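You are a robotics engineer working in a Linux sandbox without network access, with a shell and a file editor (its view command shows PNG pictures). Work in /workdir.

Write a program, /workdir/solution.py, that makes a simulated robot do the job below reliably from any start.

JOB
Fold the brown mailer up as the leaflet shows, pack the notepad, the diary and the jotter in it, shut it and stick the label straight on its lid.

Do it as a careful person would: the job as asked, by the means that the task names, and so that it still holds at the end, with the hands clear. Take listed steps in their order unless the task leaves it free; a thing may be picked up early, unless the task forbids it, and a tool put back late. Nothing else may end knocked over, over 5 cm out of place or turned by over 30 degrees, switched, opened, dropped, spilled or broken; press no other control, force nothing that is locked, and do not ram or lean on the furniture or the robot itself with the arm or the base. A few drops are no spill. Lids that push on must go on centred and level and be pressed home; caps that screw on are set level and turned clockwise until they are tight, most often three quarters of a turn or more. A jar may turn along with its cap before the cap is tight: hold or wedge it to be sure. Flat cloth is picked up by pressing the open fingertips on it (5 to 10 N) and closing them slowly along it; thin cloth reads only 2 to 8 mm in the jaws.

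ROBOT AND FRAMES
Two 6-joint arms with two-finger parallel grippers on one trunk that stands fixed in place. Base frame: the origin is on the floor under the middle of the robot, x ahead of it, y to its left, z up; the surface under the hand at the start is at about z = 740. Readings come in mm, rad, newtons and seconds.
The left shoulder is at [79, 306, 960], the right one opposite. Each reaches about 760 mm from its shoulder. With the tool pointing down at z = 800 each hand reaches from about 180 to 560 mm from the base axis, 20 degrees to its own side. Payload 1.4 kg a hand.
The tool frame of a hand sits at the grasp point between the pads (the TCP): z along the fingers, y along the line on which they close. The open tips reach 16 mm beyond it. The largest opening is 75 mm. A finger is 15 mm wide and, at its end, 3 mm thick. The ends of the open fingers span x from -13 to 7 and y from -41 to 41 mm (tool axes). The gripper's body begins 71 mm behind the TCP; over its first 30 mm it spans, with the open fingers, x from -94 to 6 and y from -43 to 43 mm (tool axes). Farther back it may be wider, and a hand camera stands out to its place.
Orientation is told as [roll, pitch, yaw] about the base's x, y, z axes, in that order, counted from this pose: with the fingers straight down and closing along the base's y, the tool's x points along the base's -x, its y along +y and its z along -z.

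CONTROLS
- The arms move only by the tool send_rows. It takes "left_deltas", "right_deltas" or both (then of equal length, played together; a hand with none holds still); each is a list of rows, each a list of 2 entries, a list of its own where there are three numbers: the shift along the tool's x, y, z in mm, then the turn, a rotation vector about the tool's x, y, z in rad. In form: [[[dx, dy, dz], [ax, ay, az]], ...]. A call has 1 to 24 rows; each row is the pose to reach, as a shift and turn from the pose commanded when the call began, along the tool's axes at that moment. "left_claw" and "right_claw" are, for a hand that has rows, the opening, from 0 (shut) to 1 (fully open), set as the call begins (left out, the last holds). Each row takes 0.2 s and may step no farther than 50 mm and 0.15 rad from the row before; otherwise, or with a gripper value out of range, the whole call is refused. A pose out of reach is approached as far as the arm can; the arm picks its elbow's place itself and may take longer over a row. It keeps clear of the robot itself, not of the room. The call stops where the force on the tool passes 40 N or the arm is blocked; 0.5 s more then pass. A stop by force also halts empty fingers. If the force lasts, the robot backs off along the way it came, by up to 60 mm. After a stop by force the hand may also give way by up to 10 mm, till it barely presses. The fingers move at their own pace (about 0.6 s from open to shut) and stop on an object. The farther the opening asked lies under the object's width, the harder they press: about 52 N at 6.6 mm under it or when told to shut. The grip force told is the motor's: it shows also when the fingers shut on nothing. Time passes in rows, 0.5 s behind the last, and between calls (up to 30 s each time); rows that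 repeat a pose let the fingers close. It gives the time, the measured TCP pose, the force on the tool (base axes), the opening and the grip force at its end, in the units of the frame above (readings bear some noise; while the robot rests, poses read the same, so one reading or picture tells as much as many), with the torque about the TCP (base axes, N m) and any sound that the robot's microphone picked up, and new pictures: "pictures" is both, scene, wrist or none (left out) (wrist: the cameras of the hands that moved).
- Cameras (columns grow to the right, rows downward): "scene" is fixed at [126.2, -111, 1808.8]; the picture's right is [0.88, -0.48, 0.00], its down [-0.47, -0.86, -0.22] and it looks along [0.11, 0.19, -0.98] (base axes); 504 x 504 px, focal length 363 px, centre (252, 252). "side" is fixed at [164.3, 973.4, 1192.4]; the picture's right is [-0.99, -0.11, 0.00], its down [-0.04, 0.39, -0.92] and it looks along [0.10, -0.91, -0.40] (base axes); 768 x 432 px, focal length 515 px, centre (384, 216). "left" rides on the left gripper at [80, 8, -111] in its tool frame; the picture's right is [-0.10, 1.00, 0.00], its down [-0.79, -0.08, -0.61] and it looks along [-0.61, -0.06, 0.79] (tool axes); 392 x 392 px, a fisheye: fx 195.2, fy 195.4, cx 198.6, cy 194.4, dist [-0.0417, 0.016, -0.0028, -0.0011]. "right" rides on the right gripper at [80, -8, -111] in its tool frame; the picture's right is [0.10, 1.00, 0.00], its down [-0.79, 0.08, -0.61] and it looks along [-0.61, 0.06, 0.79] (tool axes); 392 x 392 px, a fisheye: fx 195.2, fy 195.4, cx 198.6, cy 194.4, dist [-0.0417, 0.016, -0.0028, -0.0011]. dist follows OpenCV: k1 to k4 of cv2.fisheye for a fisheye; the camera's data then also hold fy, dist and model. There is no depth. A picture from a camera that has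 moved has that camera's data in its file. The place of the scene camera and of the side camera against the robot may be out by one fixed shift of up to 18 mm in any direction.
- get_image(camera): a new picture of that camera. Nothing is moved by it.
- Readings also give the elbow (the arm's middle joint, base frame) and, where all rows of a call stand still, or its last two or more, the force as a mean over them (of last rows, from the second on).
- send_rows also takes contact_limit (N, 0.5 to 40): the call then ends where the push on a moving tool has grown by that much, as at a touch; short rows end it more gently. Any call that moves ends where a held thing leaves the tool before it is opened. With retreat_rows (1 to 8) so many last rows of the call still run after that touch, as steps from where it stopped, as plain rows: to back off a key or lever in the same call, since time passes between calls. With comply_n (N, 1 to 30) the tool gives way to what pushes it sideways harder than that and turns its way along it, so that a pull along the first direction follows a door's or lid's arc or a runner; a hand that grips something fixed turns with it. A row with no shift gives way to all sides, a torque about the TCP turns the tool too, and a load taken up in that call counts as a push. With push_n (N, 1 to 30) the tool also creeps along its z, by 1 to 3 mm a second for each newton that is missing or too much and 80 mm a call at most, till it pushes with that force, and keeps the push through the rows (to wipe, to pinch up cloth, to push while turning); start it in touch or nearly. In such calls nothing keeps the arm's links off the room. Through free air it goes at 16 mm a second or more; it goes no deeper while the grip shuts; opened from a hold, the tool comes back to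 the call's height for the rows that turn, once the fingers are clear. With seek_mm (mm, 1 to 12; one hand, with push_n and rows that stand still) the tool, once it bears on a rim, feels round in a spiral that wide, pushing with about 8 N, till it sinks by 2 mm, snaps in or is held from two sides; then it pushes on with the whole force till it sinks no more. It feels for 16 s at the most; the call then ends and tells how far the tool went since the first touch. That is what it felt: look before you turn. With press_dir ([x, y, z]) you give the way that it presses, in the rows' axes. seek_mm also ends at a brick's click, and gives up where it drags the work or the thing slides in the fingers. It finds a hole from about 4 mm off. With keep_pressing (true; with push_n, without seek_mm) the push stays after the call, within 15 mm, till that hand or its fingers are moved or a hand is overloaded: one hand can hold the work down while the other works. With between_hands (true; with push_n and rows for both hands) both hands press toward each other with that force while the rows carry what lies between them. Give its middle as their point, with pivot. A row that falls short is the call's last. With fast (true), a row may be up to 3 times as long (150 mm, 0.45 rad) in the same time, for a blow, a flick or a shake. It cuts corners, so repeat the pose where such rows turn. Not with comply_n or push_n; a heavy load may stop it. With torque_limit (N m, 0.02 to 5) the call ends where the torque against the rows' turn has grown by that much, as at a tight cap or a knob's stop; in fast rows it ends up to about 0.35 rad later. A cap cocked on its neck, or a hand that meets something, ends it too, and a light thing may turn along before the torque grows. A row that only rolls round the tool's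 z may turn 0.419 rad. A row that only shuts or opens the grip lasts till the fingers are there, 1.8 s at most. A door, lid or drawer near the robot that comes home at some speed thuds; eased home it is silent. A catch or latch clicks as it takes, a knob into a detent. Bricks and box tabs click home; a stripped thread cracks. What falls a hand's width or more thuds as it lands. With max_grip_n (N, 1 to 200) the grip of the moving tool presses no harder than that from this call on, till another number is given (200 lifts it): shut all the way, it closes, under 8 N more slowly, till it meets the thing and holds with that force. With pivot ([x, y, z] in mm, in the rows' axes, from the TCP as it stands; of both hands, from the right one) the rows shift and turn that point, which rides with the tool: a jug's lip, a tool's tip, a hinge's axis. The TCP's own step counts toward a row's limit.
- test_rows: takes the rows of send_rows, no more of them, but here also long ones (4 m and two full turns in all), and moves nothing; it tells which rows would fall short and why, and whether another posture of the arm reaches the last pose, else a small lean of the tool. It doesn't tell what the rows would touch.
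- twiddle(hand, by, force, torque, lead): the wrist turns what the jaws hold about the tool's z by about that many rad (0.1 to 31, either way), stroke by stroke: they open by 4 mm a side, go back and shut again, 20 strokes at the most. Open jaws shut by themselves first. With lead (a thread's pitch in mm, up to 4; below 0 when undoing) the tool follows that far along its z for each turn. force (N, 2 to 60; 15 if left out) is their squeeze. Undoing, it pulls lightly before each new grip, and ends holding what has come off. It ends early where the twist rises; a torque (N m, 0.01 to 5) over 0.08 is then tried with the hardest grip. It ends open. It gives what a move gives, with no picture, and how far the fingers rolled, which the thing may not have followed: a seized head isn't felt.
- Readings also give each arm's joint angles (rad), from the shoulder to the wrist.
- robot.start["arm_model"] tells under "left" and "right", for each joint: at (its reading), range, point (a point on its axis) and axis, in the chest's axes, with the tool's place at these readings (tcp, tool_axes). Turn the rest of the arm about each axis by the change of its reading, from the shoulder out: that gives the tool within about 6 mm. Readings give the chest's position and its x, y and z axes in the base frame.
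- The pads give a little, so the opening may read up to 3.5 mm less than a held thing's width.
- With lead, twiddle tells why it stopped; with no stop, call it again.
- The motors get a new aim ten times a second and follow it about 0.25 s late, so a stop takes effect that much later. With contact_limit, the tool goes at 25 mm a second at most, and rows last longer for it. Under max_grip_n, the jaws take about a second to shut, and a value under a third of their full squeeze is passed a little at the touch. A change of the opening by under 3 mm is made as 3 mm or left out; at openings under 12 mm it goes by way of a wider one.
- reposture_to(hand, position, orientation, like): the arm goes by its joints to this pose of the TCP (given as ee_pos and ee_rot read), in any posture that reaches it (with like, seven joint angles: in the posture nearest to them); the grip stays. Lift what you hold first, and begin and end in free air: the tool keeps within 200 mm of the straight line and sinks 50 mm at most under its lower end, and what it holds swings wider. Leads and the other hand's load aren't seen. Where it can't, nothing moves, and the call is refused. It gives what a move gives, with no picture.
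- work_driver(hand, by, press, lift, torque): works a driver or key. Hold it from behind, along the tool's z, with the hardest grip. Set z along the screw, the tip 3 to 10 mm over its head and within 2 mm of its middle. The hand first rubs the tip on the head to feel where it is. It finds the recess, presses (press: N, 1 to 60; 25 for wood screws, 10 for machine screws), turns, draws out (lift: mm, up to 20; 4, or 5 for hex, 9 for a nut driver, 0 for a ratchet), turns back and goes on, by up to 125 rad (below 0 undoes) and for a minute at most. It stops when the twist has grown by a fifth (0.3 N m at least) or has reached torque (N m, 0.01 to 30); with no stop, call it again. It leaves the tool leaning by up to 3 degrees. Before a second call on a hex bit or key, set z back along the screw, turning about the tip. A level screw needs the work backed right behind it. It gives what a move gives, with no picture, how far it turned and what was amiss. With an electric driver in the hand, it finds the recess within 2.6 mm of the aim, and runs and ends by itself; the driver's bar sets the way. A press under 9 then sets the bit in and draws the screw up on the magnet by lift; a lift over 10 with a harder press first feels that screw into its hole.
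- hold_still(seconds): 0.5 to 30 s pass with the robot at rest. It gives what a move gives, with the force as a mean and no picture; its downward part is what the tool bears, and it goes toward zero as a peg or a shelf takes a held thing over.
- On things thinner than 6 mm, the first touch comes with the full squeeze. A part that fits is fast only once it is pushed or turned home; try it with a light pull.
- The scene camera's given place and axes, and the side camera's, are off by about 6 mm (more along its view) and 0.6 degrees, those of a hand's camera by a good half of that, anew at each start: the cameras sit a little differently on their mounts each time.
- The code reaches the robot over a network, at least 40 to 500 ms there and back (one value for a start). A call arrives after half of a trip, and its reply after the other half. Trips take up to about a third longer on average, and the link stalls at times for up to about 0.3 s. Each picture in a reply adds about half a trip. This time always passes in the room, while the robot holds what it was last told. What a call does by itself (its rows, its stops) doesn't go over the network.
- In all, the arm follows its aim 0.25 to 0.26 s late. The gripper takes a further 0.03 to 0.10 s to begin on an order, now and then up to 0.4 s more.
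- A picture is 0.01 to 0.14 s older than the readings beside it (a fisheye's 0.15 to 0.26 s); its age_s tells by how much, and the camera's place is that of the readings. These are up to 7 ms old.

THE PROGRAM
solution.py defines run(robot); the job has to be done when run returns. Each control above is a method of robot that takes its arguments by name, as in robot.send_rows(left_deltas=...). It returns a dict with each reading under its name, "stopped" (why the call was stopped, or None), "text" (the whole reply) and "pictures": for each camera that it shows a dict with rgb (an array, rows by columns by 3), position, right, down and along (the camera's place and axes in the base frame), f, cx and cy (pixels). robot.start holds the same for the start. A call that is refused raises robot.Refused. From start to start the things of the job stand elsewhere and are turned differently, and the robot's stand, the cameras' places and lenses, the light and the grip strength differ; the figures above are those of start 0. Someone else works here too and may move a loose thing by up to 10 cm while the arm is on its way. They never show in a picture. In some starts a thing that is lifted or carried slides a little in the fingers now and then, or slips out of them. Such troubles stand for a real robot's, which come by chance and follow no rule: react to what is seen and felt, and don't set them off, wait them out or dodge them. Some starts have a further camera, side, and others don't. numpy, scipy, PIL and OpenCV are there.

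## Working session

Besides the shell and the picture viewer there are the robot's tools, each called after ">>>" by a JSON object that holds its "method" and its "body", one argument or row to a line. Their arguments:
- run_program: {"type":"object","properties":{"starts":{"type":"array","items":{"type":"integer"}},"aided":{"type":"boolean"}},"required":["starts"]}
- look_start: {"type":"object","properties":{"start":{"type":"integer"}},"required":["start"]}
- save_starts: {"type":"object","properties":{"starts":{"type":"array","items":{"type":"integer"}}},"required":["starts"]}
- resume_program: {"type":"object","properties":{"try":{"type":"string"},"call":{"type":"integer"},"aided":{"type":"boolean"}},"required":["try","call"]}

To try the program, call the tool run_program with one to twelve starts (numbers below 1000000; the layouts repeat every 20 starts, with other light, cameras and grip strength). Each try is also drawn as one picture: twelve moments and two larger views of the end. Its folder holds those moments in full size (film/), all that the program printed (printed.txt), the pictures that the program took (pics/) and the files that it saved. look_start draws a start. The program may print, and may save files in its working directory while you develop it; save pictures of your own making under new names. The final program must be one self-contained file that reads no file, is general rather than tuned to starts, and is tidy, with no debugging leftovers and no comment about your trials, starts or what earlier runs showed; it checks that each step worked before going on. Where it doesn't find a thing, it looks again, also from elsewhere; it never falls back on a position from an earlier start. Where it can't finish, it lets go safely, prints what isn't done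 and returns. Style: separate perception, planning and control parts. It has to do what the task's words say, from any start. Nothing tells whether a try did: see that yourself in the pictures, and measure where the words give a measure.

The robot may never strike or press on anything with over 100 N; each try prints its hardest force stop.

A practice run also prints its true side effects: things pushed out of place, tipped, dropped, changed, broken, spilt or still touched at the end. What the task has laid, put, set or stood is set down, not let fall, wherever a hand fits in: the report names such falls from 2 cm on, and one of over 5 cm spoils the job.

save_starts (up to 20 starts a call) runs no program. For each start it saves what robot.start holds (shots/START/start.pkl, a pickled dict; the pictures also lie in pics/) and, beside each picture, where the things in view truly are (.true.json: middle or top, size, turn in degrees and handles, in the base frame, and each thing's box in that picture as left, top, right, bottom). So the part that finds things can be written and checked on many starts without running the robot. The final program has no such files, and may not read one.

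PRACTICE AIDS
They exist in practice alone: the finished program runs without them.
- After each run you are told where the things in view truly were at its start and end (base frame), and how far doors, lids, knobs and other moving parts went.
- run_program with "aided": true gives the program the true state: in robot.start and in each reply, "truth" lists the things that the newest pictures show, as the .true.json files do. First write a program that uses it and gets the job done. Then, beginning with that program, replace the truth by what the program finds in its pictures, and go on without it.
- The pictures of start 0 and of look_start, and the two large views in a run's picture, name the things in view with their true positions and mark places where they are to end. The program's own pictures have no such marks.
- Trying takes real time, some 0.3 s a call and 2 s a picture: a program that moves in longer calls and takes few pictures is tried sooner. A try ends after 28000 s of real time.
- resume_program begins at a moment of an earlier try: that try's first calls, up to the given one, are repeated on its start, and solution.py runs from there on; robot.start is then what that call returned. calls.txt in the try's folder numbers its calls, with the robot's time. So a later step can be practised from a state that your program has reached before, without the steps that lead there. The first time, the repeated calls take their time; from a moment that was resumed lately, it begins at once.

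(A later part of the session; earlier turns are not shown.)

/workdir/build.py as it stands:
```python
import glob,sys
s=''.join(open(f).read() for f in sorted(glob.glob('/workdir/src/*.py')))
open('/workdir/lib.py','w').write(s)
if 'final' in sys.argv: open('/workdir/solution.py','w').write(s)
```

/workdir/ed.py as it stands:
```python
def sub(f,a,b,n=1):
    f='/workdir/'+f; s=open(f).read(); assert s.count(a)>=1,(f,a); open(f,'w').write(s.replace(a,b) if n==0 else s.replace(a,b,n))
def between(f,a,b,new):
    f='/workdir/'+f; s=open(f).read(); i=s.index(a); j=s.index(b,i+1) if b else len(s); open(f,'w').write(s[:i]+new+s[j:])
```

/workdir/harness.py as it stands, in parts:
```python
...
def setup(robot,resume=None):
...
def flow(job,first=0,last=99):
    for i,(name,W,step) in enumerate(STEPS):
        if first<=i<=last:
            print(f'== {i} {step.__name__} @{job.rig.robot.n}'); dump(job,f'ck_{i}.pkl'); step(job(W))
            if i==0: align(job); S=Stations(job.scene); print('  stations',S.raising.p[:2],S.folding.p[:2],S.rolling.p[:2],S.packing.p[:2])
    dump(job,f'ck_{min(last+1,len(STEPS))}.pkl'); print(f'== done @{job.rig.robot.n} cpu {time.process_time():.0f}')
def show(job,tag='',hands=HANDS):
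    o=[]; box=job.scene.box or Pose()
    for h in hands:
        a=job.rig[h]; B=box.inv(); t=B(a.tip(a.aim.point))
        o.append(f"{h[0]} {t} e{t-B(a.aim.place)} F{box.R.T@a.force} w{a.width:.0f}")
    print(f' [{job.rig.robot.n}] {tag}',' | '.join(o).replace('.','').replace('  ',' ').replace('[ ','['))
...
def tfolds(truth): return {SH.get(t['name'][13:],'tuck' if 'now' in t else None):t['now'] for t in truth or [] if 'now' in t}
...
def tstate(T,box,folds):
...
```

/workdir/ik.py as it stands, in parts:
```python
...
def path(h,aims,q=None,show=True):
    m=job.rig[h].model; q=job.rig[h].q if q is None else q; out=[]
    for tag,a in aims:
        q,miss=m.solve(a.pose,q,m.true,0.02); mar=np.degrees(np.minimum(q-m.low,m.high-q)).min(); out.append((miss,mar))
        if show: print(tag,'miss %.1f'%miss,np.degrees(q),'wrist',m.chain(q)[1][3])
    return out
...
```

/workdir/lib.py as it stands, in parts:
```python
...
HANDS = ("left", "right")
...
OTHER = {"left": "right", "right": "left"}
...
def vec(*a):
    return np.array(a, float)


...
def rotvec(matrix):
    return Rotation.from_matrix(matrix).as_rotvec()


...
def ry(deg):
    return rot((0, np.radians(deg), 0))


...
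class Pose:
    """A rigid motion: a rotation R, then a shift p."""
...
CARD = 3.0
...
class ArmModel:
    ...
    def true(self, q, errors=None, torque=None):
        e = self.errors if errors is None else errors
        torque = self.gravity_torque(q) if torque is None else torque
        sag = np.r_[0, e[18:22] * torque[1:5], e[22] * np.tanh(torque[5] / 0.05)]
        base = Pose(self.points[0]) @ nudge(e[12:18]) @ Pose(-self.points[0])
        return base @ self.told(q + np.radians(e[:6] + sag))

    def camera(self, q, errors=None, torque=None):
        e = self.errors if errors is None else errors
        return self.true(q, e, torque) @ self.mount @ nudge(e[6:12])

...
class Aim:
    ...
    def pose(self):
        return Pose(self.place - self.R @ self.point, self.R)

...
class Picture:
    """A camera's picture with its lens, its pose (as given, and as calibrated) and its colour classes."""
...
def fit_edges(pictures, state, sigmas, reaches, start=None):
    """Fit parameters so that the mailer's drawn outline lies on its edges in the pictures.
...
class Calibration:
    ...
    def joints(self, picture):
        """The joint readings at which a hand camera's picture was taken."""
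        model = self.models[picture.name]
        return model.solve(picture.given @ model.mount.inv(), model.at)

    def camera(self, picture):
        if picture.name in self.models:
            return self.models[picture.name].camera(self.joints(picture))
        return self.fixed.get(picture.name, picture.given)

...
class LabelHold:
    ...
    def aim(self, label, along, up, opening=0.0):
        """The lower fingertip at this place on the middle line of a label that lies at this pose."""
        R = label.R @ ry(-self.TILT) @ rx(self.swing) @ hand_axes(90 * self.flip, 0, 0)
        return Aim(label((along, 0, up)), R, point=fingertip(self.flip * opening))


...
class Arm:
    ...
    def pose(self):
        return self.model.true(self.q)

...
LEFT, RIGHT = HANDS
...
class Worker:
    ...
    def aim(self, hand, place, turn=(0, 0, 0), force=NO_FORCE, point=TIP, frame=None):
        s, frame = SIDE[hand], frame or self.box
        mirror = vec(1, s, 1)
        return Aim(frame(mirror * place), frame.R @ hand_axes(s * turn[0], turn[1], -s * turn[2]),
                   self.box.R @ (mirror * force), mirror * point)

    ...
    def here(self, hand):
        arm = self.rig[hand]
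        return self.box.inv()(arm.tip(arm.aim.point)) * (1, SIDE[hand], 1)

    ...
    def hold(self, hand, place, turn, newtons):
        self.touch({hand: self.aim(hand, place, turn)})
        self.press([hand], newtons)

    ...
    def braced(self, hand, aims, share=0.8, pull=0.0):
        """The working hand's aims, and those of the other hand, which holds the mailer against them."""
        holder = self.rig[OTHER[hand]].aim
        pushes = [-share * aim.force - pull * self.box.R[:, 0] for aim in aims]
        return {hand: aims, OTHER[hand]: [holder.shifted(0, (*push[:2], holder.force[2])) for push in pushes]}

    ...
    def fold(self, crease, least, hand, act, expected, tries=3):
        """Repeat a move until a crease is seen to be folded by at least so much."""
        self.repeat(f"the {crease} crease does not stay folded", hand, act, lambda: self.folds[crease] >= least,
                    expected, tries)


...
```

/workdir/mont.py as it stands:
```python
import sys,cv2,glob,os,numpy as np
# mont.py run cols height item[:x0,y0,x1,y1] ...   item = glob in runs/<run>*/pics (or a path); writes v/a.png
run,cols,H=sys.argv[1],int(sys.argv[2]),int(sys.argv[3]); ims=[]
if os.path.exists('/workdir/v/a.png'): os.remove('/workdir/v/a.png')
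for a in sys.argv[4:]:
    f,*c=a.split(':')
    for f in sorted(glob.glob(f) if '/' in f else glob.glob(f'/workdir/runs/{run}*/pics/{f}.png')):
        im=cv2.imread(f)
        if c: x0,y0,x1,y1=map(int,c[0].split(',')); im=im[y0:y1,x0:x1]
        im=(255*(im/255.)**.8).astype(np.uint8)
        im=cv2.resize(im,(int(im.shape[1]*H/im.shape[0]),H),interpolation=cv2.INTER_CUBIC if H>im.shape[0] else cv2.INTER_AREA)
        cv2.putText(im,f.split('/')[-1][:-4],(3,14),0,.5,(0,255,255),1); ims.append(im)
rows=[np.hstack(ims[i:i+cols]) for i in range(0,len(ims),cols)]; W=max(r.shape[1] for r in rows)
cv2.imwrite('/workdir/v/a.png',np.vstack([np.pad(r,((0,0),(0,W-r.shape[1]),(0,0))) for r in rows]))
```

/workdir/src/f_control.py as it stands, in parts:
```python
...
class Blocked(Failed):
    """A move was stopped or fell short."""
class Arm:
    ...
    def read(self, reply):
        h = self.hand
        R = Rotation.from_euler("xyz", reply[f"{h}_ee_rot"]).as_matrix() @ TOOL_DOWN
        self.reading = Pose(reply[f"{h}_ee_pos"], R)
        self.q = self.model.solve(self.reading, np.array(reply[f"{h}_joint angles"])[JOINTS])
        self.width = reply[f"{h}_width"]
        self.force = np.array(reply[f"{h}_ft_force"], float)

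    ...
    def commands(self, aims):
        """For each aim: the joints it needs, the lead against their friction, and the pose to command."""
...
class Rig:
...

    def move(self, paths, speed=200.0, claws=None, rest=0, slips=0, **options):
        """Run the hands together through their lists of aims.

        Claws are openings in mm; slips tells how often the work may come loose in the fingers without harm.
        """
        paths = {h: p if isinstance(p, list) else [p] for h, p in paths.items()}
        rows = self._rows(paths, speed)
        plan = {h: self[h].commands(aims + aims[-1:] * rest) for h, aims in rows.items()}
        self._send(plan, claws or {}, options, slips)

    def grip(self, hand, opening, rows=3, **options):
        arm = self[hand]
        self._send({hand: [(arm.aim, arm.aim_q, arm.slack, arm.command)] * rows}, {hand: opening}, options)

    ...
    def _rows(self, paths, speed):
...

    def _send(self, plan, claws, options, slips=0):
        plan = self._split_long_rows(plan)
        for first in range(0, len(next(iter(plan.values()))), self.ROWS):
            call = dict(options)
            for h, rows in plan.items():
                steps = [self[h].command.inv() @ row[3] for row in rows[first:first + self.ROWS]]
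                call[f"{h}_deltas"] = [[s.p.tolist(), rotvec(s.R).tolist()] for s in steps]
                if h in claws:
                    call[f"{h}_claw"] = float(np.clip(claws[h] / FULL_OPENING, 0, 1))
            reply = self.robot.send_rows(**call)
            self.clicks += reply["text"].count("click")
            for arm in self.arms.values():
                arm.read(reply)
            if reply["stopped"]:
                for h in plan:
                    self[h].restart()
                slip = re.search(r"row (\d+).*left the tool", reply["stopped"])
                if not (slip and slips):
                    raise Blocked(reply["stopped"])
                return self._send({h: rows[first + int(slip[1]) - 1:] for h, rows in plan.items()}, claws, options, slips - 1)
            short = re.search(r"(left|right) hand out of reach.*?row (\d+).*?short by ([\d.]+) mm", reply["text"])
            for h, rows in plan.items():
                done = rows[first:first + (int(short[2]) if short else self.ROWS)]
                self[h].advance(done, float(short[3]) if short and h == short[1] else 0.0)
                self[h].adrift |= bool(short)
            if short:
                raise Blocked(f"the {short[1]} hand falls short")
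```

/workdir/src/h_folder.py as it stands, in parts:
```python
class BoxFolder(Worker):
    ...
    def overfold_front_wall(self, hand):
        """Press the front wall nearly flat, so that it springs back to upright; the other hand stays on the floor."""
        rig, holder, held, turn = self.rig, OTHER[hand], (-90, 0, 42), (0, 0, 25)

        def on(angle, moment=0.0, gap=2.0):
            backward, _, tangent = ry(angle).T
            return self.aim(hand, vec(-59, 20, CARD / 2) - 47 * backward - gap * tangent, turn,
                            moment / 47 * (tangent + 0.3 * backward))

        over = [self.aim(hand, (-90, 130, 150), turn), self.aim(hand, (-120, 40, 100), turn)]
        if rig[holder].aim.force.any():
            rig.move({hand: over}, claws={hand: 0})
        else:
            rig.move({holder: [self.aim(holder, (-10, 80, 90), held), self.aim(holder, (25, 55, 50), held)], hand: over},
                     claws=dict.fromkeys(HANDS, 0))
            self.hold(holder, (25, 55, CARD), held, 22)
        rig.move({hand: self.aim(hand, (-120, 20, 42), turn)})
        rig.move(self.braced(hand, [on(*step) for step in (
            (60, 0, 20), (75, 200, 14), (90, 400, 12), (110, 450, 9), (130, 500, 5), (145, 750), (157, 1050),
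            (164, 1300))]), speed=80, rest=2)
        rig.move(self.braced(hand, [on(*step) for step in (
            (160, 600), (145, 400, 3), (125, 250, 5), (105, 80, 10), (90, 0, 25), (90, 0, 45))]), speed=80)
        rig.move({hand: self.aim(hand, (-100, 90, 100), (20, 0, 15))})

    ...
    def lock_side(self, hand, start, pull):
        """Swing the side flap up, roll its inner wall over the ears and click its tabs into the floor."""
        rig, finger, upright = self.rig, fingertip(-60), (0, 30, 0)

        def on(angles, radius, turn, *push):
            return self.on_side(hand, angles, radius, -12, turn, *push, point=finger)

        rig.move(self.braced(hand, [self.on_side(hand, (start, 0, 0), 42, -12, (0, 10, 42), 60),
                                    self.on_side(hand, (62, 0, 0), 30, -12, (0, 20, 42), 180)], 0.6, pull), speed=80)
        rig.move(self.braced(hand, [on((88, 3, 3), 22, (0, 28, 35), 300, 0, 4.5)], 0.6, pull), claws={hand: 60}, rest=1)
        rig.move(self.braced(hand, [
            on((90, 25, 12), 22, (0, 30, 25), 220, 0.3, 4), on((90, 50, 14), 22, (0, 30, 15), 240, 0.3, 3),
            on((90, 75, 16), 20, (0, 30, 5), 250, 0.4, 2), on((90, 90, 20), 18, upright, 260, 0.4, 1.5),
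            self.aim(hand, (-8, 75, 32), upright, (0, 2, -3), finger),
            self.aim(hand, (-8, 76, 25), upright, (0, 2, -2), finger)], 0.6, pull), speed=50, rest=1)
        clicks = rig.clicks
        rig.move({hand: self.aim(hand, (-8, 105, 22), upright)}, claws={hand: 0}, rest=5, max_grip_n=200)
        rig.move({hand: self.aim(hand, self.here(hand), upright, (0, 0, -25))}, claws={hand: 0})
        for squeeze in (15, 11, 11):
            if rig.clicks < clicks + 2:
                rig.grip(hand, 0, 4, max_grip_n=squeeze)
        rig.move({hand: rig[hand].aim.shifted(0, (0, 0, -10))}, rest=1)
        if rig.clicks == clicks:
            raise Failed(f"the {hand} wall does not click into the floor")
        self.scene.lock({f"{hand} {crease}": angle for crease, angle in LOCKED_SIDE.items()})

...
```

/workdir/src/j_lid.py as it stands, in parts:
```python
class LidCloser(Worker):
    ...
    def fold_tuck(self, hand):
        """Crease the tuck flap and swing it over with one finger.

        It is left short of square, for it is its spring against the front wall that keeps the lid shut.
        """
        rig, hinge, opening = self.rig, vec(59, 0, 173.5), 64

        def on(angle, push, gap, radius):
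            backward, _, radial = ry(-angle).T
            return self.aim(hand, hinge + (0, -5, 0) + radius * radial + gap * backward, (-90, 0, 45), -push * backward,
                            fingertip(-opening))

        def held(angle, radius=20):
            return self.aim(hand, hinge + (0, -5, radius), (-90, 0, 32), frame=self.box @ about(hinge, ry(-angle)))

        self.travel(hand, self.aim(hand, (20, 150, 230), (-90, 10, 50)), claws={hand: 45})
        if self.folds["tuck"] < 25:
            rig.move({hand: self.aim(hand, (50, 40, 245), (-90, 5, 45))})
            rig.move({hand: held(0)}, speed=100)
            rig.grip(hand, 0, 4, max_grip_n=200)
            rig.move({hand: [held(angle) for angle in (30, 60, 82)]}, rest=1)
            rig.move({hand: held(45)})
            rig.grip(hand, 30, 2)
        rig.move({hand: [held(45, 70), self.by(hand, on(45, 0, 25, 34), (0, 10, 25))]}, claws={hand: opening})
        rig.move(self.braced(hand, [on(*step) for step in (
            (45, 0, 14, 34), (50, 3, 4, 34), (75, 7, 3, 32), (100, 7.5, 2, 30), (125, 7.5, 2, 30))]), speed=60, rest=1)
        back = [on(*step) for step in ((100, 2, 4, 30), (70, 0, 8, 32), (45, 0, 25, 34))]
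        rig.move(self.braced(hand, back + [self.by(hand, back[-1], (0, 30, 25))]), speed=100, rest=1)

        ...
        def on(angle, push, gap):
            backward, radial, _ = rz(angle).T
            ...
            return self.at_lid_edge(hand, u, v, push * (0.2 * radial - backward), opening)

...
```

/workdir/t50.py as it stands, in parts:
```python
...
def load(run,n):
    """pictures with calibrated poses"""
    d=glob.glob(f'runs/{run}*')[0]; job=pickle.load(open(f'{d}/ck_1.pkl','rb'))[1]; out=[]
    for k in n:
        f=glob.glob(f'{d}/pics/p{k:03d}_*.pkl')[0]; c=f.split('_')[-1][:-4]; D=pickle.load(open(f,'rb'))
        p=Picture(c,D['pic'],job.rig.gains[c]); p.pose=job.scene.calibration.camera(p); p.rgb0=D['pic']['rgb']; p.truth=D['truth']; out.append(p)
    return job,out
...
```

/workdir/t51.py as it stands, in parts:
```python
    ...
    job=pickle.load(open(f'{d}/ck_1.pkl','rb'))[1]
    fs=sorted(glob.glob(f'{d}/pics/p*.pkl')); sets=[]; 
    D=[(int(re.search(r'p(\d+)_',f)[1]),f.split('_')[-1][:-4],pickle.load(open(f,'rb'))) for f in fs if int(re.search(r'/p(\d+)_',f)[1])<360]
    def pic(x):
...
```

View /workdir/v/a.png

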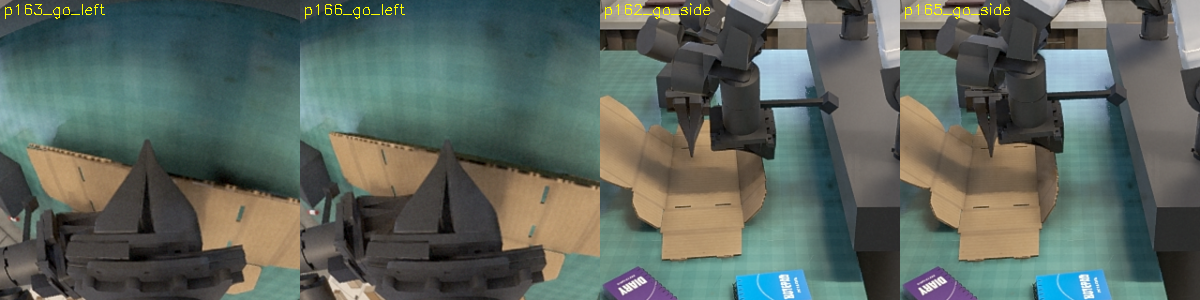

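```bash
cd /workdir && python3 - <<'E'
from ed import *
between('src/f_control.py','    def move(self, paths','    def grip(','''    def move(self, paths, speed=200.0, claws=None, rest=0, loose=False, **options):
        """Run the hands together through their lists of aims.

        Claws are openings in mm; loose tells that the work may come loose in the fingers without harm.
        """
        paths = {h: p if isinstance(p, list) else [p] for h, p in paths.items()}
        rows = self._rows(paths, speed)
        plan = {h: self[h].commands(aims + aims[-1:] * rest) for h, aims in rows.items()}
        holders = [h for h, path in paths.items() if len(paths) > 1 and self[h].aim.force.any()
                   and all(np.allclose(aim.place, self[h].aim.place) for aim in path)]
        self._send(plan, claws or {}, options, [f"({h} hand)" for h in holders] + ["left the tool"] * loose)

''')
sub('src/f_control.py','''    def _send(self, plan, claws, options, slips=0):
''','''    def _send(self, plan, claws, options, harmless=(), resumes=3):
        """Send the rows; after a stop that is told in one of the harmless words, go on with the rest of them."""
''')
sub('src/f_control.py','''                slip = re.search(r"row (\\d+).*left the tool", reply["stopped"])
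                if not (slip and slips):
                    raise Blocked(reply["stopped"])
                return self._send({h: rows[first + int(slip[1]) - 1:] for h, rows in plan.items()}, claws, options, slips - 1)
''','''                row = re.search(r"row (\\d+)", reply["stopped"])
                if not (row and resumes and any(words in reply["stopped"] for words in harmless)):
                    raise Blocked(reply["stopped"])
                rest = {h: rows[first + int(row[1]) - 1:] for h, rows in plan.items()}
                return self._send(rest, claws, options, harmless, resumes - 1)
''')
import re
s=open('src/j_lid.py').read(); s=re.sub(r',\s+slips=\d',', loose=True',s); open('src/j_lid.py','w').write(s)
between('src/h_folder.py','        def on(angle, moment=0.0, gap=2.0):\n            backward, _, tangent = ry(angle).T','        rig.move(self.braced(hand, [on(*step) for step in (\n            (160, 600)','''        def on(angle, moment=0.0, gap=2.0, yaw=0.0):
            backward, _, tangent = ry(angle).T
            return self.aim(hand, vec(-59, 24, CARD / 2) - 46 * backward - gap * tangent, (yaw, 0, 25),
                            moment / 46 * (tangent + 0.3 * backward))

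        flat = (-70, 0, 25)
        over = [self.aim(hand, (-90, 130, 150), (-30, 0, 25)), self.aim(hand, (-115, 44, 100), flat)]
        if rig[holder].aim.force.any():
            rig.move({hand: over}, claws={hand: 0})
        else:
            rig.move({holder: [self.aim(holder, (-10, 80, 90), held), self.aim(holder, (25, 55, 50), held)], hand: over},
                     claws=dict.fromkeys(HANDS, 0))
            self.hold(holder, (25, 55, CARD), held, 22)
        rig.move({hand: self.aim(hand, (-115, 24, 36), flat)})
        rig.move(self.braced(hand, [on(*step) for step in (
            (55, 0, 14, -70), (65, 200, 8, -70), (85, 350, 7, -70), (100, 420, 8, -50), (115, 450, 8, -25), (130, 500, 5),
            (145, 750), (157, 1050), (164, 1300))]), speed=80, rest=2)
''')
sub('src/h_folder.py','rig, holder, held, turn = self.rig, OTHER[hand], (-90, 0, 42), (0, 0, 25)','rig, holder, held = self.rig, OTHER[hand], (-90, 0, 42)')
E
python3 build.py; cat > solution.py <<'E'
import sys; sys.path.insert(0,'/workdir'); from harness import *
@guard
def run(robot):
    job=setup(robot,('114_start6',155)); w=job(BoxFolder)
    w.fold("front", 80, LEFT, lambda: w.overfold_front_wall(LEFT), {"front": 90, "left front ear": -41, "right front ear": -41})
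    flow(job,5,7)
E
cat > s3.py <<'E'
import sys; sys.path.insert(0,'/workdir'); from harness import *
@guard
def run(robot):
    job=setup(robot,('114_start3',240)); w=job(BoxFolder); rig=job.rig; hand='left'; upright=(0,30,0)
    def st(t): show(job,t); N=see(job,t,('side',)); print('     ',{k:job.tf.get('left '+k) for k in('outer','top','inner')},'back',job.tf.get('back'),'grip',robot_last(job))
    def robot_last(job): return job.grip
    import harness
    o=rig.robot._do
    def do(n,kw):
        r=o(n,kw)
        if n=='send_rows': job.grip=r['left_gripper_force']
        return r
    rig.robot._do=do; job.grip=0; hd=harness.dump; harness.dump=lambda *a:None
    st('rolled')
    rig.move({hand: w.aim(hand, (-8, 105, 22), upright)}, claws={hand: 0}, rest=5, max_grip_n=200); st('squeezed')
    rig.move({hand: w.aim(hand, w.here(hand), upright, (0, 0, -25))}, claws={hand: 0}); st('pressed')
    for g in (15,11,8,6,4):
        rig.grip(hand,0,4,max_grip_n=g); st(f'g{g}')
        if rig.clicks>3: break
E
```

```text
(no output)
```

>>> {"method": "resume_program", "body": {
  "try": "runs/114_start6",
  "call": 155,
  "aided": true
}}

```text
start 6: the program ran to its end; ended at 273 s after 34 calls; force stops 0; side effects: order box is still touched; picture: runs/117_start6/film.png
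truly, at the start (base frame, mm): brown mailer middle [308.0, 43.0, 741.0], turned -94.0 degrees; notepad middle [228.0, 411.0, 748.0], turned -172.0 degrees; brown mailer inside top [312.0, 43.0, 743.0], turned -94.0 degrees; diary middle [419.0, 458.0, 748.0], turned -47.0 degrees; jotter middle [546.0, 340.0, 748.0], turned 119.0 degrees; label middle [406.0, -203.0, 815.0], turned -95.0 degrees; brown mailer front wall middle [221.0, 48.0, 741.0], turned to 0.0 degrees (shut 90.0, open 0.0); brown mailer left inner wall middle [321.0, 244.0, 741.0], turned to 0.0 degrees (shut 90.0, open 0.0); brown mailer left wall top middle [319.0, 212.0, 741.0], turned to 0.0 degrees (shut 90.0, open 0.0); brown mailer right front ear middle [213.0, -82.0, 741.0], turned to -0.0 degrees (shut 90.0, open 0.0); brown mailer right outer wall middle [299.0, -94.0, 741.0], turned to 0.0 degrees (shut 90.0, open 0.0); brown mailer back wall middle [396.0, 37.0, 741.0], turned to -0.0 degrees (shut 90.0, open 0.0); brown mailer left outer wall middle [317.0, 180.0, 741.0], turned to 0.0 degrees (shut 90.0, open 0.0); brown mailer right wall top middle [297.0, -127.0, 741.0], turned to 0.0 degrees (shut 90.0, open 0.0); brown mailer left front ear middle [230.0, 179.0, 741.0], turned to -0.0 degrees (shut 90.0, open 0.0); brown mailer left back ear middle [403.0, 168.0, 741.0], turned to 0.0 degrees (shut 90.0, open 0.0)
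truly, at the end (base frame, mm): brown mailer middle [377.0, 148.0, 741.0], turned -85.0 degrees; notepad middle [264.0, 453.0, 748.0], turned -172.0 degrees; brown mailer inside top [381.0, 149.0, 743.0], turned -85.0 degrees; diary middle [419.0, 458.0, 748.0], turned -47.0 degrees; jotter middle [517.0, 497.0, 748.0], turned 120.0 degrees; label middle [406.0, -203.0, 815.0], turned -95.0 degrees; brown mailer right outer wall middle [389.0, 11.0, 742.0], turned to 0.2 degrees (shut 90.0, open 0.0); brown mailer right back ear middle [469.0, 25.0, 759.0], turned to 0.1 degrees (shut 90.0, open 0.0); brown mailer back wall middle [458.0, 156.0, 760.0], turned to 39.7 degrees (shut 90.0, open 0.0); brown mailer right wall top middle [392.0, -21.0, 742.0], turned to -0.0 degrees (shut 90.0, open 0.0); brown mailer left front ear middle [290.0, 272.0, 764.0], turned to 0.0 degrees (shut 90.0, open 0.0); brown mailer right front ear middle [314.0, 11.0, 764.0], turned to 0.1 degrees (shut 90.0, open 0.0); brown mailer front wall middle [301.0, 141.0, 765.0], turned to 53.1 degrees (shut 90.0, open 0.0); brown mailer right inner wall middle [395.0, -53.0, 742.0], turned to -0.0 degrees (shut 90.0, open 0.0); brown mailer right lid wing middle [536.0, 44.0, 816.0], turned to 0.2 degrees (shut 90.0, open 0.0); brown mailer lid middle [524.0, 162.0, 815.0], turned to 0.0 degrees (shut 90.0, open 0.0)
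truly, parts that move: brown mailer front wall turns from 90 (shut) to 0 (open) degrees: 0 at the start, 0 to 57 on the way, 53.1 at the end; brown mailer left inner wall turns from 90 (shut) to 0 (open) degrees: 0 at the start, 0 to 0 on the way, -0 at the end; brown mailer left wall top turns from 90 (shut) to 0 (open) degrees: 0 at the start, 0 to 0 on the way, -0 at the end; brown mailer right front ear turns from 90 (shut) to 0 (open) degrees: -0 at the start, -0 to 0.1 on the way, 0.1 at the end; brown mailer right outer wall turns from 90 (shut) to 0 (open) degrees: 0 at the start, 0 to 0.3 on the way, 0.2 at the end; brown mailer back wall turns from 90 (shut) to 0 (open) degrees: -0 at the start, -0 to 39.8 on the way, 39.7 at the end; brown mailer left outer wall turns from 90 (shut) to 0 (open) degrees: 0 at the start, 0 to 0.5 on the way, 0.5 at the end; brown mailer right wall top turns from 90 (shut) to 0 (open) degrees: 0 at the start, 0 to 0 on the way, -0 at the end
```

```bash
cd /workdir && ./lg 117 40 | cut -c1-190; cp s3.py solution.py
```

```text
#### 117_start6
resumed at 155 off 0.3
 [167] loc (388,150,5) THINKS Lfe=76
 [176] loc (388,150,6) THINKS Lfe=84 m0.32
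 [185] loc (388,150,6) THINKS Lfe=80 m0.31
EXC Failed the front crease does not stay folded []
 [185] at exc l [-101 90 103] e[-2 -0 3] F[-2 -1 -2] w0 | r [23 -63 -1] e[-2 -5 -5] F[-1 -1 21] w0
 [189] exc (388,150,6) m0.31
END
```

>>> {"method": "resume_program", "body": {
  "try": "runs/114_start3",
  "call": 240,
  "aided": true
}}

```text
start 3: the program ran to its end; ended at 356 s after 11 calls; force stops 0; side effects: order box right side is still touched; order box right inner is still touched; order box left side is still touched; order box left inner is still touched; picture: runs/118_start3/film.png
truly, at the start (base frame, mm): brown mailer middle [353.0, 103.0, 741.0], turned -89.0 degrees; notepad middle [314.0, 564.0, 748.0], turned 166.0 degrees; brown mailer inside top [357.0, 104.0, 743.0], turned -89.0 degrees; diary middle [454.0, 553.0, 748.0], turned -152.0 degrees; jotter middle [511.0, 375.0, 748.0], turned 42.0 degrees; label middle [245.0, -223.0, 815.0], turned -55.0 degrees; brown mailer right front ear middle [269.0, -29.0, 741.0], turned to -0.0 degrees (shut 90.0, open 0.0); brown mailer front wall middle [265.0, 102.0, 741.0], turned to 0.0 degrees (shut 90.0, open 0.0); brown mailer right outer wall middle [356.0, -34.0, 741.0], turned to -0.0 degrees (shut 90.0, open 0.0); brown mailer right wall top middle [356.0, -66.0, 741.0], turned to 0.0 degrees (shut 90.0, open 0.0); brown mailer right inner wall middle [357.0, -98.0, 741.0], turned to 0.0 degrees (shut 90.0, open 0.0); brown mailer right back ear middle [442.0, -26.0, 741.0], turned to 0.0 degrees (shut 90.0, open 0.0); brown mailer left inner wall middle [350.0, 305.0, 741.0], turned to 0.0 degrees (shut 90.0, open 0.0); brown mailer back wall middle [441.0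, 105.0, 741.0], turned to -0.0 degrees (shut 90.0, open 0.0); label feeder middle [276.0, -201.0, 777.0], turned -55.0 degrees; brown mailer left wall top middle [350.0, 273.0, 741.0], turned to 0.0 degrees (shut 90.0, open 0.0)
truly, at the end (base frame, mm): brown mailer middle [404.0, 13.0, 741.0], turned -92.0 degrees; notepad middle [314.0, 564.0, 748.0], turned 166.0 degrees; brown mailer inside top [408.0, 13.0, 743.0], turned -92.0 degrees; diary middle [454.0, 553.0, 748.0], turned -152.0 degrees; jotter middle [512.0, 437.0, 748.0], turned 42.0 degrees; label middle [245.0, -223.0, 815.0], turned -55.0 degrees; brown mailer left front ear middle [375.0, 119.0, 770.0], turned to 89.5 degrees (shut 90.0, open 0.0); brown mailer right inner wall middle [401.0, -89.0, 772.0], turned to 99.4 degrees (shut 90.0, open 0.0); brown mailer right outer wall middle [400.0, -95.0, 771.0], turned to 90.0 degrees (shut 90.0, open 0.0); brown mailer right wall top middle [401.0, -92.0, 800.0], turned to 81.0 degrees (shut 90.0, open 0.0); brown mailer left inner wall middle [408.0, 115.0, 772.0], turned to 99.5 degrees (shut 90.0, open 0.0); brown mailer left outer wall middle [409.0, 122.0, 771.0], turned to 89.7 degrees (shut 90.0, open 0.0); brown mailer right front ear middle [367.0, -91.0, 770.0], turned to 89.6 degrees (shut 90.0, open 0.0); brown mailer left wall top middle [408.0, 118.0, 800.0], turned to 80.9 degrees (shut 90.0, open 0.0); brown mailer right back ear middle [434.0, -93.0, 770.0], turned to 89.6 degrees (shut 90.0, open 0.0); brown mailer left back ear middle [442.0, 117.0, 770.0], turned to 89.5 degrees (shut 90.0, open 0.0)
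truly, parts that move: brown mailer right front ear turns from 90 (shut) to 0 (open) degrees: -0 at the start, -78.9 to 171.9 on the way, 89.6 at the end; brown mailer front wall turns from 90 (shut) to 0 (open) degrees: 0 at the start, 0 to 161.7 on the way, 88.8 at the end; brown mailer right outer wall turns from 90 (shut) to 0 (open) degrees: -0 at the start, -0 to 90.3 on the way, 90 at the end; brown mailer right wall top turns from 90 (shut) to 0 (open) degrees: 0 at the start, 0 to 98.2 on the way, 81 at the end; brown mailer right inner wall turns from 90 (shut) to 0 (open) degrees: 0 at the start, 0 to 111.3 on the way, 99.4 at the end; brown mailer right back ear turns from 90 (shut) to 0 (open) degrees: 0 at the start, 0 to 172 on the way, 89.6 at the end; brown mailer left inner wall turns from 90 (shut) to 0 (open) degrees: 0 at the start, 0 to 111.2 on the way, 99.5 at the end; brown mailer back wall turns from 90 (shut) to 0 (open) degrees: -0 at the start, -0 to 92.3 on the way, 86.1 at the end
```

```bash
cd /workdir && ./lg 118 40 | cut -c1-190
```

```text
#### 118_start3
resumed at 240 off 0.3
 [240] rolled l [-20 81 23] e[-12 5 -2] F[1 -1 3] w60 | r [-11 -107 24] e[-4 0 -3] F[-3 -0 21] w9
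 [241] rolled (399,12,-2) Li=51 Lo=89 Lt=98
 {'outer': 88.7, 'top': 98.0, 'inner': 50.6} back 86.0 grip 0
 [242] squeezed l [-18 106 23] e[-10 1 1] F[-2 2 3] w8 | r [-10 -109 24] e[-4 -1 -3] F[-1 -0 22] w9
 [243] squeezed (400,10,-3) Li=111 Lt=69
 {'outer': 90.0, 'top': 69.1, 'inner': 111.0} back 86.0 grip 59.1
 [244] pressed l [-25 107 19] e[-7 1 -4] F[7 -1 16] w8 | r [-10 -108 24] e[-4 -1 -3] F[-1 1 21] w9
 [245] pressed (400,10,-3)
 {'outer': 90.0, 'top': 68.8, 'inner': 111.2} back 86.0 grip 59.0
 [246] g15 l [-25 107 18] e[-7 1 -5] F[4 0 16] w9 | r [-10 -108 24] e[-4 -1 -3] F[-1 -0 21] w9
 [247] g15 (400,10,-3)
 {'outer': 90.0, 'top': 69.5, 'inner': 110.6} back 86.0 grip 18.8
 [248] g11 l [-25 107 18] e[-7 1 -5] F[3 0 14] w9 | r [-10 -109 24] e[-4 -1 -3] F[-1 -1 21] w9
 [249] g11 (400,10,-3) Li=106 Lt=74
 {'outer': 89.8, 'top': 73.7, 'inner': 106.5} back 86.0 grip 12.7
 [250] do: heard: click, click
 [250] g8 l [-26 107 15] e[-9 1 -8] F[5 -1 13] w10 | r [-11 -109 24] e[-4 -1 -3] F[-2 -0 21] w9
 [251] g8 (400,10,-3) Li=100 Lt=81
 {'outer': 89.7, 'top': 80.9, 'inner': 99.5} back 86.0 grip 7.7
END
```

```bash
cd /workdir && sed -i 's/for squeeze in (15, 11, 11):/for squeeze in (14, 10, 8, 6, 4):/' src/h_folder.py && python3 build.py && sed -n 1,112p src/b_arm.py; sed -n '/^def fit_edges/,$p' src/c_vision.py
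```

```text
# =============================================================================
# The arm's model
# =============================================================================

JOINTS = [0, 1, 3, 4, 5, 6]                                  # the third listed joint is a dummy
STIFFNESS = vec(80, 80, 80, 12, 12, 12)                      # N m / rad
FRICTION = np.radians([0.26, 0.75, 0.55, 0.42, 0.44, 0.40])  # how far a moving joint trails its aim
JOINT_MARGIN = vec(0.03, 0.03, 0.25, 0.03, 0.03, 0.03)       # rad kept from the ends of the ranges
TIP = vec(2, 0, 16)                                          # the shut fingertips in the tool's frame
FULL_OPENING = 75.0
NO_FORCE = (0, 0, 0)


def camera_mount(hand):
    s = SIDE[hand]
    axes = np.column_stack([(-0.097 * s, 0.9953, 0), (-0.7875, -0.0767 * s, -0.6115), (-0.6086, -0.0595 * s, 0.7913)])
    return Pose((80.3, 7.9 * s, -111.3), Rotation.from_matrix(axes).as_matrix())


def nudge(x):
    """A small rigid motion from three shifts and three turns."""
    return Pose(x[:3], rot(np.radians(x[3:6])))


class ArmModel:
    """Kinematics of one arm, as its motors tell it and, after calibration, as it truly is.

    errors: joint offsets (6), camera mount (6), arm base (6), sag under gravity (5).
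    """

    ERROR_MEAN = np.r_[np.zeros(16), -0.8, 0, 0.05, 0.04, 0.25, 0.5, 0.4]
    ERROR_SIGMA = np.r_[[1.5] * 6, [3.0] * 3, [0.4] * 3, [4.0] * 3, 1.0, 1.5, 0.5, 0.03, 0.05, 0.15, 0.4, 0.3]

    def __init__(self, start, hand):
        model = start["arm_model"][hand]
        chest = Pose(start["chest position"], np.array(start["chest axes"], float).T)
        self.at = np.array(model["at"])[JOINTS]
        self.low, self.high = np.array(model["range"])[JOINTS].T
        self.points = chest(np.array(model["point"])[JOINTS])
        self.axes = np.array([unit(a) for a in np.array(model["axis"])[JOINTS]]) @ chest.R.T
        self.home = chest @ Pose(model["tcp"], Rotation.from_matrix(np.array(model["tool_axes"]).T).as_matrix())
        self.mount = camera_mount(hand)
        self.errors = self.ERROR_MEAN.copy()

    def chain(self, q):
        """The tool's pose, and a point on and the direction of each joint's axis."""
        R, shift = np.eye(3), np.zeros(3)
        points, axes = np.empty((6, 3)), np.empty((6, 3))
        for i in range(6):
            points[i], axes[i] = R @ self.points[i] + shift, R @ self.axes[i]
            R = R @ rot(self.axes[i] * (q[i] - self.at[i]))
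            shift = points[i] - R @ self.points[i]
        return Pose(shift, R) @ self.home, points, axes

    def told(self, q):
        return self.chain(q)[0]

    def gravity_torque(self, q):
        tool, points, axes = self.chain(q)
        centres = np.array([points[0], (points[1] + points[2]) / 2, (points[2] + points[3]) / 2,
                            points[4], points[5], tool((-40, 0, -85))])
        weights = np.triu(np.ones((6, 6))) * vec(0, 1.3, 1.0, 0.45, 0.4, 0.7) * 9.81e-3
        lever = weights @ centres - weights.sum(1)[:, None] * points
        return lever[:, 0] * axes[:, 1] - lever[:, 1] * axes[:, 0]

    def true(self, q, errors=None, torque=None):
        e = self.errors if errors is None else errors
        torque = self.gravity_torque(q) if torque is None else torque
        sag = np.r_[0, e[18:22] * torque[1:5], e[22] * np.tanh(torque[5] / 0.05)]
        base = Pose(self.points[0]) @ nudge(e[12:18]) @ Pose(-self.points[0])
        return base @ self.told(q + np.radians(e[:6] + sag))

    def camera(self, q, errors=None, torque=None):
        e = self.errors if errors is None else errors
        return self.true(q, e, torque) @ self.mount @ nudge(e[6:12])

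    def solve(self, target, seed, forward=None, margin=0.0, point=(0, 0, 0), weight=200.0):
        """Joint angles that bring the tool nearest to a pose; a turn of one rad counts as `weight` mm at `point`."""
        q, low, high = np.array(seed, float), self.low + margin, self.high - margin
        for _ in range(40):
            tool, points, axes = self.chain(q)
            now = forward(q) if forward else tool
            miss = np.r_[target(point) - now(point), weight * rotvec(target.R @ now.R.T)]
            J = np.hstack([np.cross(axes, tool(point) - points), weight * axes]).T
            for _ in range(3):
                step = J.T @ np.linalg.solve(J @ J.T + 25 * np.eye(6), miss)
                at_limit = (q <= low) & (step < 0) | (q >= high) & (step > 0)
                if not at_limit.any():
                    break
                J = J * ~at_limit
            if np.abs(step).max() < 1e-4:
                break
            q = np.clip(q + step * min(1.0, 0.4 / np.abs(step).max()), low, high)
        return q

    def follow(self, aim, seed, leeway):
        """Joint angles for an aim, the hand turned by up to `leeway` (rad) if need be; None if there are none."""
        for weight in (200.0, 30.0):
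            q = self.solve(aim.pose, seed, self.true, JOINT_MARGIN, aim.point, weight)
            shift, turn = Pose(self.true(q)(aim.point), self.true(q).R).gap(Pose(aim.place, aim.R))
            if shift < (0.3 if weight > 100 else 2.0) and turn < leeway:
                return q
        return None

    def reach(self, aim, leeway=0.03):
        """The same, from whichever posture it takes."""
        heading = np.arctan2(*(aim.place - self.points[0])[1::-1])
        seeds = [self.solve(aim.pose, (heading, 0.4, 1.6, 1.0, 1.57, roll), margin=JOINT_MARGIN) for roll in (-1.0, 1.0)]
        return self.follow(aim, min(seeds, key=lambda q: np.dot(self.told(q).gap(aim.pose), (1, 200))), leeway)

def fit_edges(pictures, state, sigmas, reaches, start=None):
    """Fit parameters so that the mailer's drawn outline lies on its edges in the pictures.

    state(x) gives (camera poses, the mailer's pose, crease angles); the prior on x is zero
    with these sigmas.  Returns x, its covariance and the share of the outline that was matched.
    """
    sigmas = np.asarray(sigmas, float)
    x = np.zeros(len(sigmas)) if start is None else np.array(start, float)
    for reach in reaches:
        cameras, pose, folds = state(x)
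        matches, drawn = [], 0
        for picture, camera in zip(pictures, cameras):
            index, face, pixel, normal = silhouette(picture, camera, pose, folds)
            offset = card_edges(picture, pixel, normal, reach) if len(index) else np.zeros(0)
            ok = np.isfinite(offset)
            matches.append((index[ok], face[ok], pixel[ok] + offset[ok, None] * normal[ok], normal[ok]))
            drawn += len(index)

        def residuals(y):
            cams, place, angles = state(y)
            faces = SHAPE.edges(place, angles)[0]
            return np.concatenate([np.einsum("nk,nk->n", p.project(faces[i, f], c) - target, n)
                                   for p, c, (i, f, target, n) in zip(pictures, cams, matches)])

        r = residuals(x)
        nudges = np.diag(sigmas * 1e-3)
        J = np.column_stack([(residuals(x + d) - r) * 1e3 for d in nudges])
        step, scale = np.zeros(len(x)), max(0.6, reach / 4)
        for _ in range(8):
            weight = 0.5 / scale ** 2 / (1 + ((r + J @ step) / scale) ** 2) ** 2
            H = J.T @ (J * weight[:, None]) + np.eye(len(x))
            step = -np.linalg.solve(H, J.T @ (weight * r) + x / sigmas)
        x = x + step * sigmas
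    matched = np.sum(np.abs(r + J @ step) < 1.2)
    return x, np.linalg.inv(H) * np.outer(sigmas, sigmas), matched, drawn
```

```bash
cd /workdir && cat > t53.py <<'E'
# tip error implied by wrist pictures against the true box
from t50 import *
import re
def analyse(run,maxn=999):
    d=glob.glob(f'runs/{run}*')[0]; job=pickle.load(open(f'{d}/ck_1.pkl','rb'))[1]; out=[]
    D={}
    for f in glob.glob(f'{d}/pics/p*.pkl'): D[int(re.search(r'/p(\d+)_',f)[1])]=(f.split('_')[-1][:-4],f)
    for n in sorted(D):
        if n<39 or n>maxn or D[n][0]!='scene' or [D.get(n+i,('',))[0] for i in (1,2)]!=['left','right']: continue
        X=[pickle.load(open(D[n+i][1],'rb')) for i in range(3)]; T=[t for x in X for t in x['truth'] or []]
        if not tfolds(T): continue
        B,f=tstate(T,job.offset.inv()@X[0]['box'],job.tf); job.tf=f; B=job.offset@B; s=f'{n} {X[0]["where"][0][:14]:14s}'
        for h,x in zip(HANDS,X[1:]):
            p=Picture(h,x['pic'],job.rig.gains[h]); cam=p.pose=job.scene.calibration.camera(p); m=job.rig[h].model; q=job.scene.calibration.joints(p); tip=m.true(q)(TIP)
            def state(y): return [Pose(tip+y[:3],rot(np.radians(y[3:])))@Pose(-tip)@cam],B,f
            y,C,mt,dr=fit_edges([p],state,[8]*3+[2]*3,[16,10,6,3,2,2])
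            sd=np.sqrt(np.diag(C))[:3].max()
            s+=f' | {h[0]} {B.inv()(tip)}'.ljust(22)+(f'e{y[:3]} r{np.linalg.norm(y[3:]):.1f}' if sd<2 and mt>.3*dr else '-').ljust(22)
        print(s.replace('.',' ').replace('  ',' '))
np.set_printoptions(precision=0,suppress=True)
for r in sys.argv[1:]: print(r); analyse(r)
E
python3 t53.py 114_start6 114_start0 2>&1 | cut -c1-130
```

```text
114_start6
65 place_blank  | l [178 462 140 ] -           | r [ 147 -336  200 ]-           
77 place_blank  | l [ 35 101  72 ] e[-1 -0  0 ] r0 1  | r [ 39 -72  70 ] e[-2  0  0 ] r0 1  
89 place_blank  | l [17 88 72 ]  e[1 1 0 ] r0 3    | r [ 23 -82  71 ] e[-1  1  0 ] r0 2  
96 pry_wing    | l [179 126  60 ] e[-1  0  1 ] r0 1  | r [163 -54  -1 ] e[-1  2  3 ] r1 2  
106 raise_back_wal | l [179  96  60 ] e[-1  0  0 ] r0 3  | r [165 -51  62 ] e[-3 -4 -1 ] r0 3  
118 raise_back_wal | l [129 164 108 ] -           | r [-37  0  67 ] e[-1  1  1 ] r1 1  
123 raise_front_wa | l [134  61 160 ] -           | r [-137 -261  55 ]e[18  2 12 ] r5 8  
131 raise_front_wa | l [ 77  88 192 ] e[-1  1  0 ] r0 6  | r [-158 -174  22 ]e[-3  0  3 ] r0 7  
137 raise_front_wa | l [ 81  86 192 ] e[-1  1 -0 ] r0 3  | r [-89 -60  3 ] e[-4  2  1 ] r0 8  
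142 bend_front_wal | l [ 60 251 153 ] e[0 2 0 ] r0 4    | r [-54 -58  32 ] e[-1 -1  2 ] r0 7  
146 bend_front_wal | l [ 12 200 153 ] e[0 1 1 ] r0 6    | r [-59 -58  33 ] e[-2 -0  0 ] r0 7  
153 raise_front_wa | l [ 14 200 153 ] e[0 1 1 ] r0 5    | r [-103  -81  74 ]e[-1 -0  1 ] r0 7  
164 raise_front_wa | l [-103  90  101 ]e[ 1 -1 -1 ] r0 5  | r [ 20 -62  1 ] -           
172 raise_front_wa | l [-103  92  102 ]e[ 1 -0 -0 ] r0 1  | r [ 20 -61  0 ] -           
180 raise_front_wa | l [-104  93  104 ]e[ 0  0 -1 ] r0 4  | r [ 20 -61  0 ] -           
Traceback (most recent call last):
  File "/workdir/t53.py", line 21, in <module>
    for r in sys.argv[1:]: print(r); analyse(r)
                                     ~~~~~~~^^^
  File "/workdir/t53.py", line 12, in analyse
    B,f=tstate(T,job.offset.inv()@X[0]['box'],job.tf); job.tf=f; B=job.offset@B; s=f'{n} {X[0]["where"][0][:14]:14s}'
                                                                                          ~~~~~~~~~~~~~^^^
IndexError: list index out of range
```

```bash
cd /workdir && cat > solution.py <<'E'
import sys; sys.path.insert(0,'/workdir'); from harness import *
@guard
def run(robot):
    job=setup(robot,('114_start6',160)); WATCH['go']=('side','left'); SKIP.discard('go')
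    w=job(BoxFolder); flat=(-70,0,25); job.rig.move({'left':[w.aim('left',(-120,24,100),(0,0,25)),w.aim('left',(-115,44,100),flat)]}); go(w,job.rig)
def go(w,rig):
    hand='left'; flat=(-70,0,25)
    def on(angle, moment=0.0, gap=2.0, yaw=0.0):
        backward, _, tangent = ry(angle).T
        return w.aim(hand, vec(-59, 24, CARD / 2) - 46 * backward - gap * tangent, (yaw, 0, 25), moment / 46 * (tangent + 0.3 * backward))
    rig.move({hand: w.aim(hand, (-115, 24, 36), flat)})
    for step in ((55, 0, 14, -70), (65, 200, 8, -70), (85, 350, 7, -70), (100, 420, 8, -50)):
        rig.move(w.braced(hand,[on(*step)]),speed=80)
        a=rig[hand]; print('   q',np.degrees(a.q),'aimq',np.degrees(a.aim_q),'rot err',np.degrees(rotvec(a.pose.R@a.aim.R.T)))
E
```

```text
(no output)
```

>>> {"method": "resume_program", "body": {
  "try": "runs/114_start6",
  "call": 160,
  "aided": true
}}

```text
start 6: the program ran to its end; ended at 239 s after 23 calls; force stops 0; side effects: order box is still touched; picture: runs/119_start6/film.png
truly, at the start (base frame, mm): brown mailer middle [308.0, 43.0, 741.0], turned -94.0 degrees; notepad middle [228.0, 411.0, 748.0], turned -172.0 degrees; brown mailer inside top [312.0, 43.0, 743.0], turned -94.0 degrees; diary middle [419.0, 458.0, 748.0], turned -47.0 degrees; jotter middle [546.0, 340.0, 748.0], turned 119.0 degrees; label middle [406.0, -203.0, 815.0], turned -95.0 degrees; brown mailer front wall middle [221.0, 48.0, 741.0], turned to 0.0 degrees (shut 90.0, open 0.0); brown mailer left inner wall middle [321.0, 244.0, 741.0], turned to 0.0 degrees (shut 90.0, open 0.0); brown mailer left wall top middle [319.0, 212.0, 741.0], turned to 0.0 degrees (shut 90.0, open 0.0); brown mailer right front ear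 middle [213.0, -82.0, 741.0], turned to -0.0 degrees (shut 90.0, open 0.0); brown mailer right outer wall middle [299.0, -94.0, 741.0], turned to 0.0 degrees (shut 90.0, open 0.0); brown mailer back wall middle [396.0, 37.0, 741.0], turned to -0.0 degrees (shut 90.0, open 0.0); brown mailer left outer wall middle [317.0, 180.0, 741.0], turned to 0.0 degrees (shut 90.0, open 0.0); brown mailer right wall top middle [297.0, -127.0, 741.0], turned to 0.0 degrees (shut 90.0, open 0.0); brown mailer left front ear middle [230.0, 179.0, 741.0], turned to -0.0 degrees (shut 90.0, open 0.0); brown mailer left back ear middle [403.0, 168.0, 741.0], turned to 0.0 degrees (shut 90.0, open 0.0)
truly, at the end (base frame, mm): brown mailer middle [381.0, 152.0, 741.0], turned -86.0 degrees; notepad middle [264.0, 453.0, 748.0], turned -172.0 degrees; brown mailer inside top [385.0, 152.0, 743.0], turned -86.0 degrees; diary middle [419.0, 458.0, 748.0], turned -47.0 degrees; jotter middle [517.0, 497.0, 748.0], turned 120.0 degrees; label middle [406.0, -203.0, 815.0], turned -95.0 degrees; brown mailer front wall middle [304.0, 146.0, 763.0], turned to 49.5 degrees (shut 90.0, open 0.0); brown mailer right outer wall middle [391.0, 15.0, 742.0], turned to 0.2 degrees (shut 90.0, open 0.0); brown mailer right back ear middle [471.0, 27.0, 759.0], turned to 0.1 degrees (shut 90.0, open 0.0); brown mailer back wall middle [462.0, 158.0, 760.0], turned to 39.3 degrees (shut 90.0, open 0.0); brown mailer right wall top middle [394.0, -17.0, 742.0], turned to -0.0 degrees (shut 90.0, open 0.0); brown mailer left front ear middle [294.0, 277.0, 763.0], turned to 0.0 degrees (shut 90.0, open 0.0); brown mailer right front ear middle [314.0, 16.0, 763.0], turned to 0.1 degrees (shut 90.0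, open 0.0); brown mailer right inner wall middle [396.0, -49.0, 742.0], turned to -0.0 degrees (shut 90.0, open 0.0); brown mailer right lid wing middle [539.0, 45.0, 816.0], turned to 0.3 degrees (shut 90.0, open 0.0); brown mailer lid middle [529.0, 163.0, 815.0], turned to 0.1 degrees (shut 90.0, open 0.0)
truly, parts that move: brown mailer front wall turns from 90 (shut) to 0 (open) degrees: 0 at the start, 0 to 59.4 on the way, 49.5 at the end; brown mailer left inner wall turns from 90 (shut) to 0 (open) degrees: 0 at the start, 0 to 0 on the way, 0 at the end; brown mailer left wall top turns from 90 (shut) to 0 (open) degrees: 0 at the start, 0 to 0 on the way, 0 at the end; brown mailer right front ear turns from 90 (shut) to 0 (open) degrees: -0 at the start, -0 to 0.1 on the way, 0.1 at the end; brown mailer right outer wall turns from 90 (shut) to 0 (open) degrees: 0 at the start, 0 to 0.3 on the way, 0.2 at the end; brown mailer back wall turns from 90 (shut) to 0 (open) degrees: -0 at the start, -0 to 39.7 on the way, 39.3 at the end; brown mailer left outer wall turns from 90 (shut) to 0 (open) degrees: 0 at the start, 0 to 0 on the way, 0 at the end; brown mailer right wall top turns from 90 (shut) to 0 (open) degrees: 0 at the start, 0 to 0 on the way, -0 at the end
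```

```bash
cd /workdir && ./lg 119 30 | cut -c1-170 | sed -E 's/\| r .*//'; python3 mont.py 119 5 300 'p*go_left:60,40,340,320' 'p*go_side:260,100,520,360'
```

```text
#### 119_start6
resumed at 160 off 0.4
 [162] go l [-116 25 38] e[-1 1 2] F[2 1 2] w0 
 [164] go (388,150,6)
 [165] go l [-103 25 33] e[-7 1 2] F[-5 0 1] w0 
 [167] go (388,150,6)
 q [ 23. 12. 140. 18. 68. -41.] aimq [ 23. 13. 140. 17. 68. -42.] rot err [0. 1. 0.]
 [168] go: stopped in row 2 (right hand): the arm was blocked (hand on something outside); the commanded pose is now the measured one
 [169] go: stopped in row 4 (right hand): the arm was blocked (hand on something outside); the commanded pose is now the measured one
 [170] go: stopped in row 4 (right hand): the arm was blocked (hand on something outside); the commanded pose is now the measured one
 [171] go: stopped in row 4 (right hand): the arm was blocked; the commanded pose is now the measured one
 BLOCKED stopped in row 4 (right hand): the arm was blocked; the commanded pose go
 [171] go l [-98 30 43] e[0 0 0] F[-1 1 -0] w0 
 [173] go (392,154,5) ERR(-5,-5,1)
 [173] go l [-98 30 43] e[0 0 0] F[-1 1 -0] w0 
 [175] go (392,154,5) ERR(-5,-5,1)
 [175] go l [-98 30 43] e[0 0 0] F[-1 1 -0] w0 
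 [177] go (392,154,5) ERR(-5,-5,1)
 [177] go l [-98 30 43] e[0 0 0] F[-1 1 -0] w0 
 [179] go (392,154,5) ERR(-5,-5,1)
EXC Blocked stopped in row 4 (right hand): the arm was blocked; the commanded pose is now the measured one [('go', 13)]
 [179] at exc l [-98 30 43] e[0 0 0] F[-1 1 -0] w0 
 [183] exc (392,154,5) ERR(-5,-5,1)
END
```

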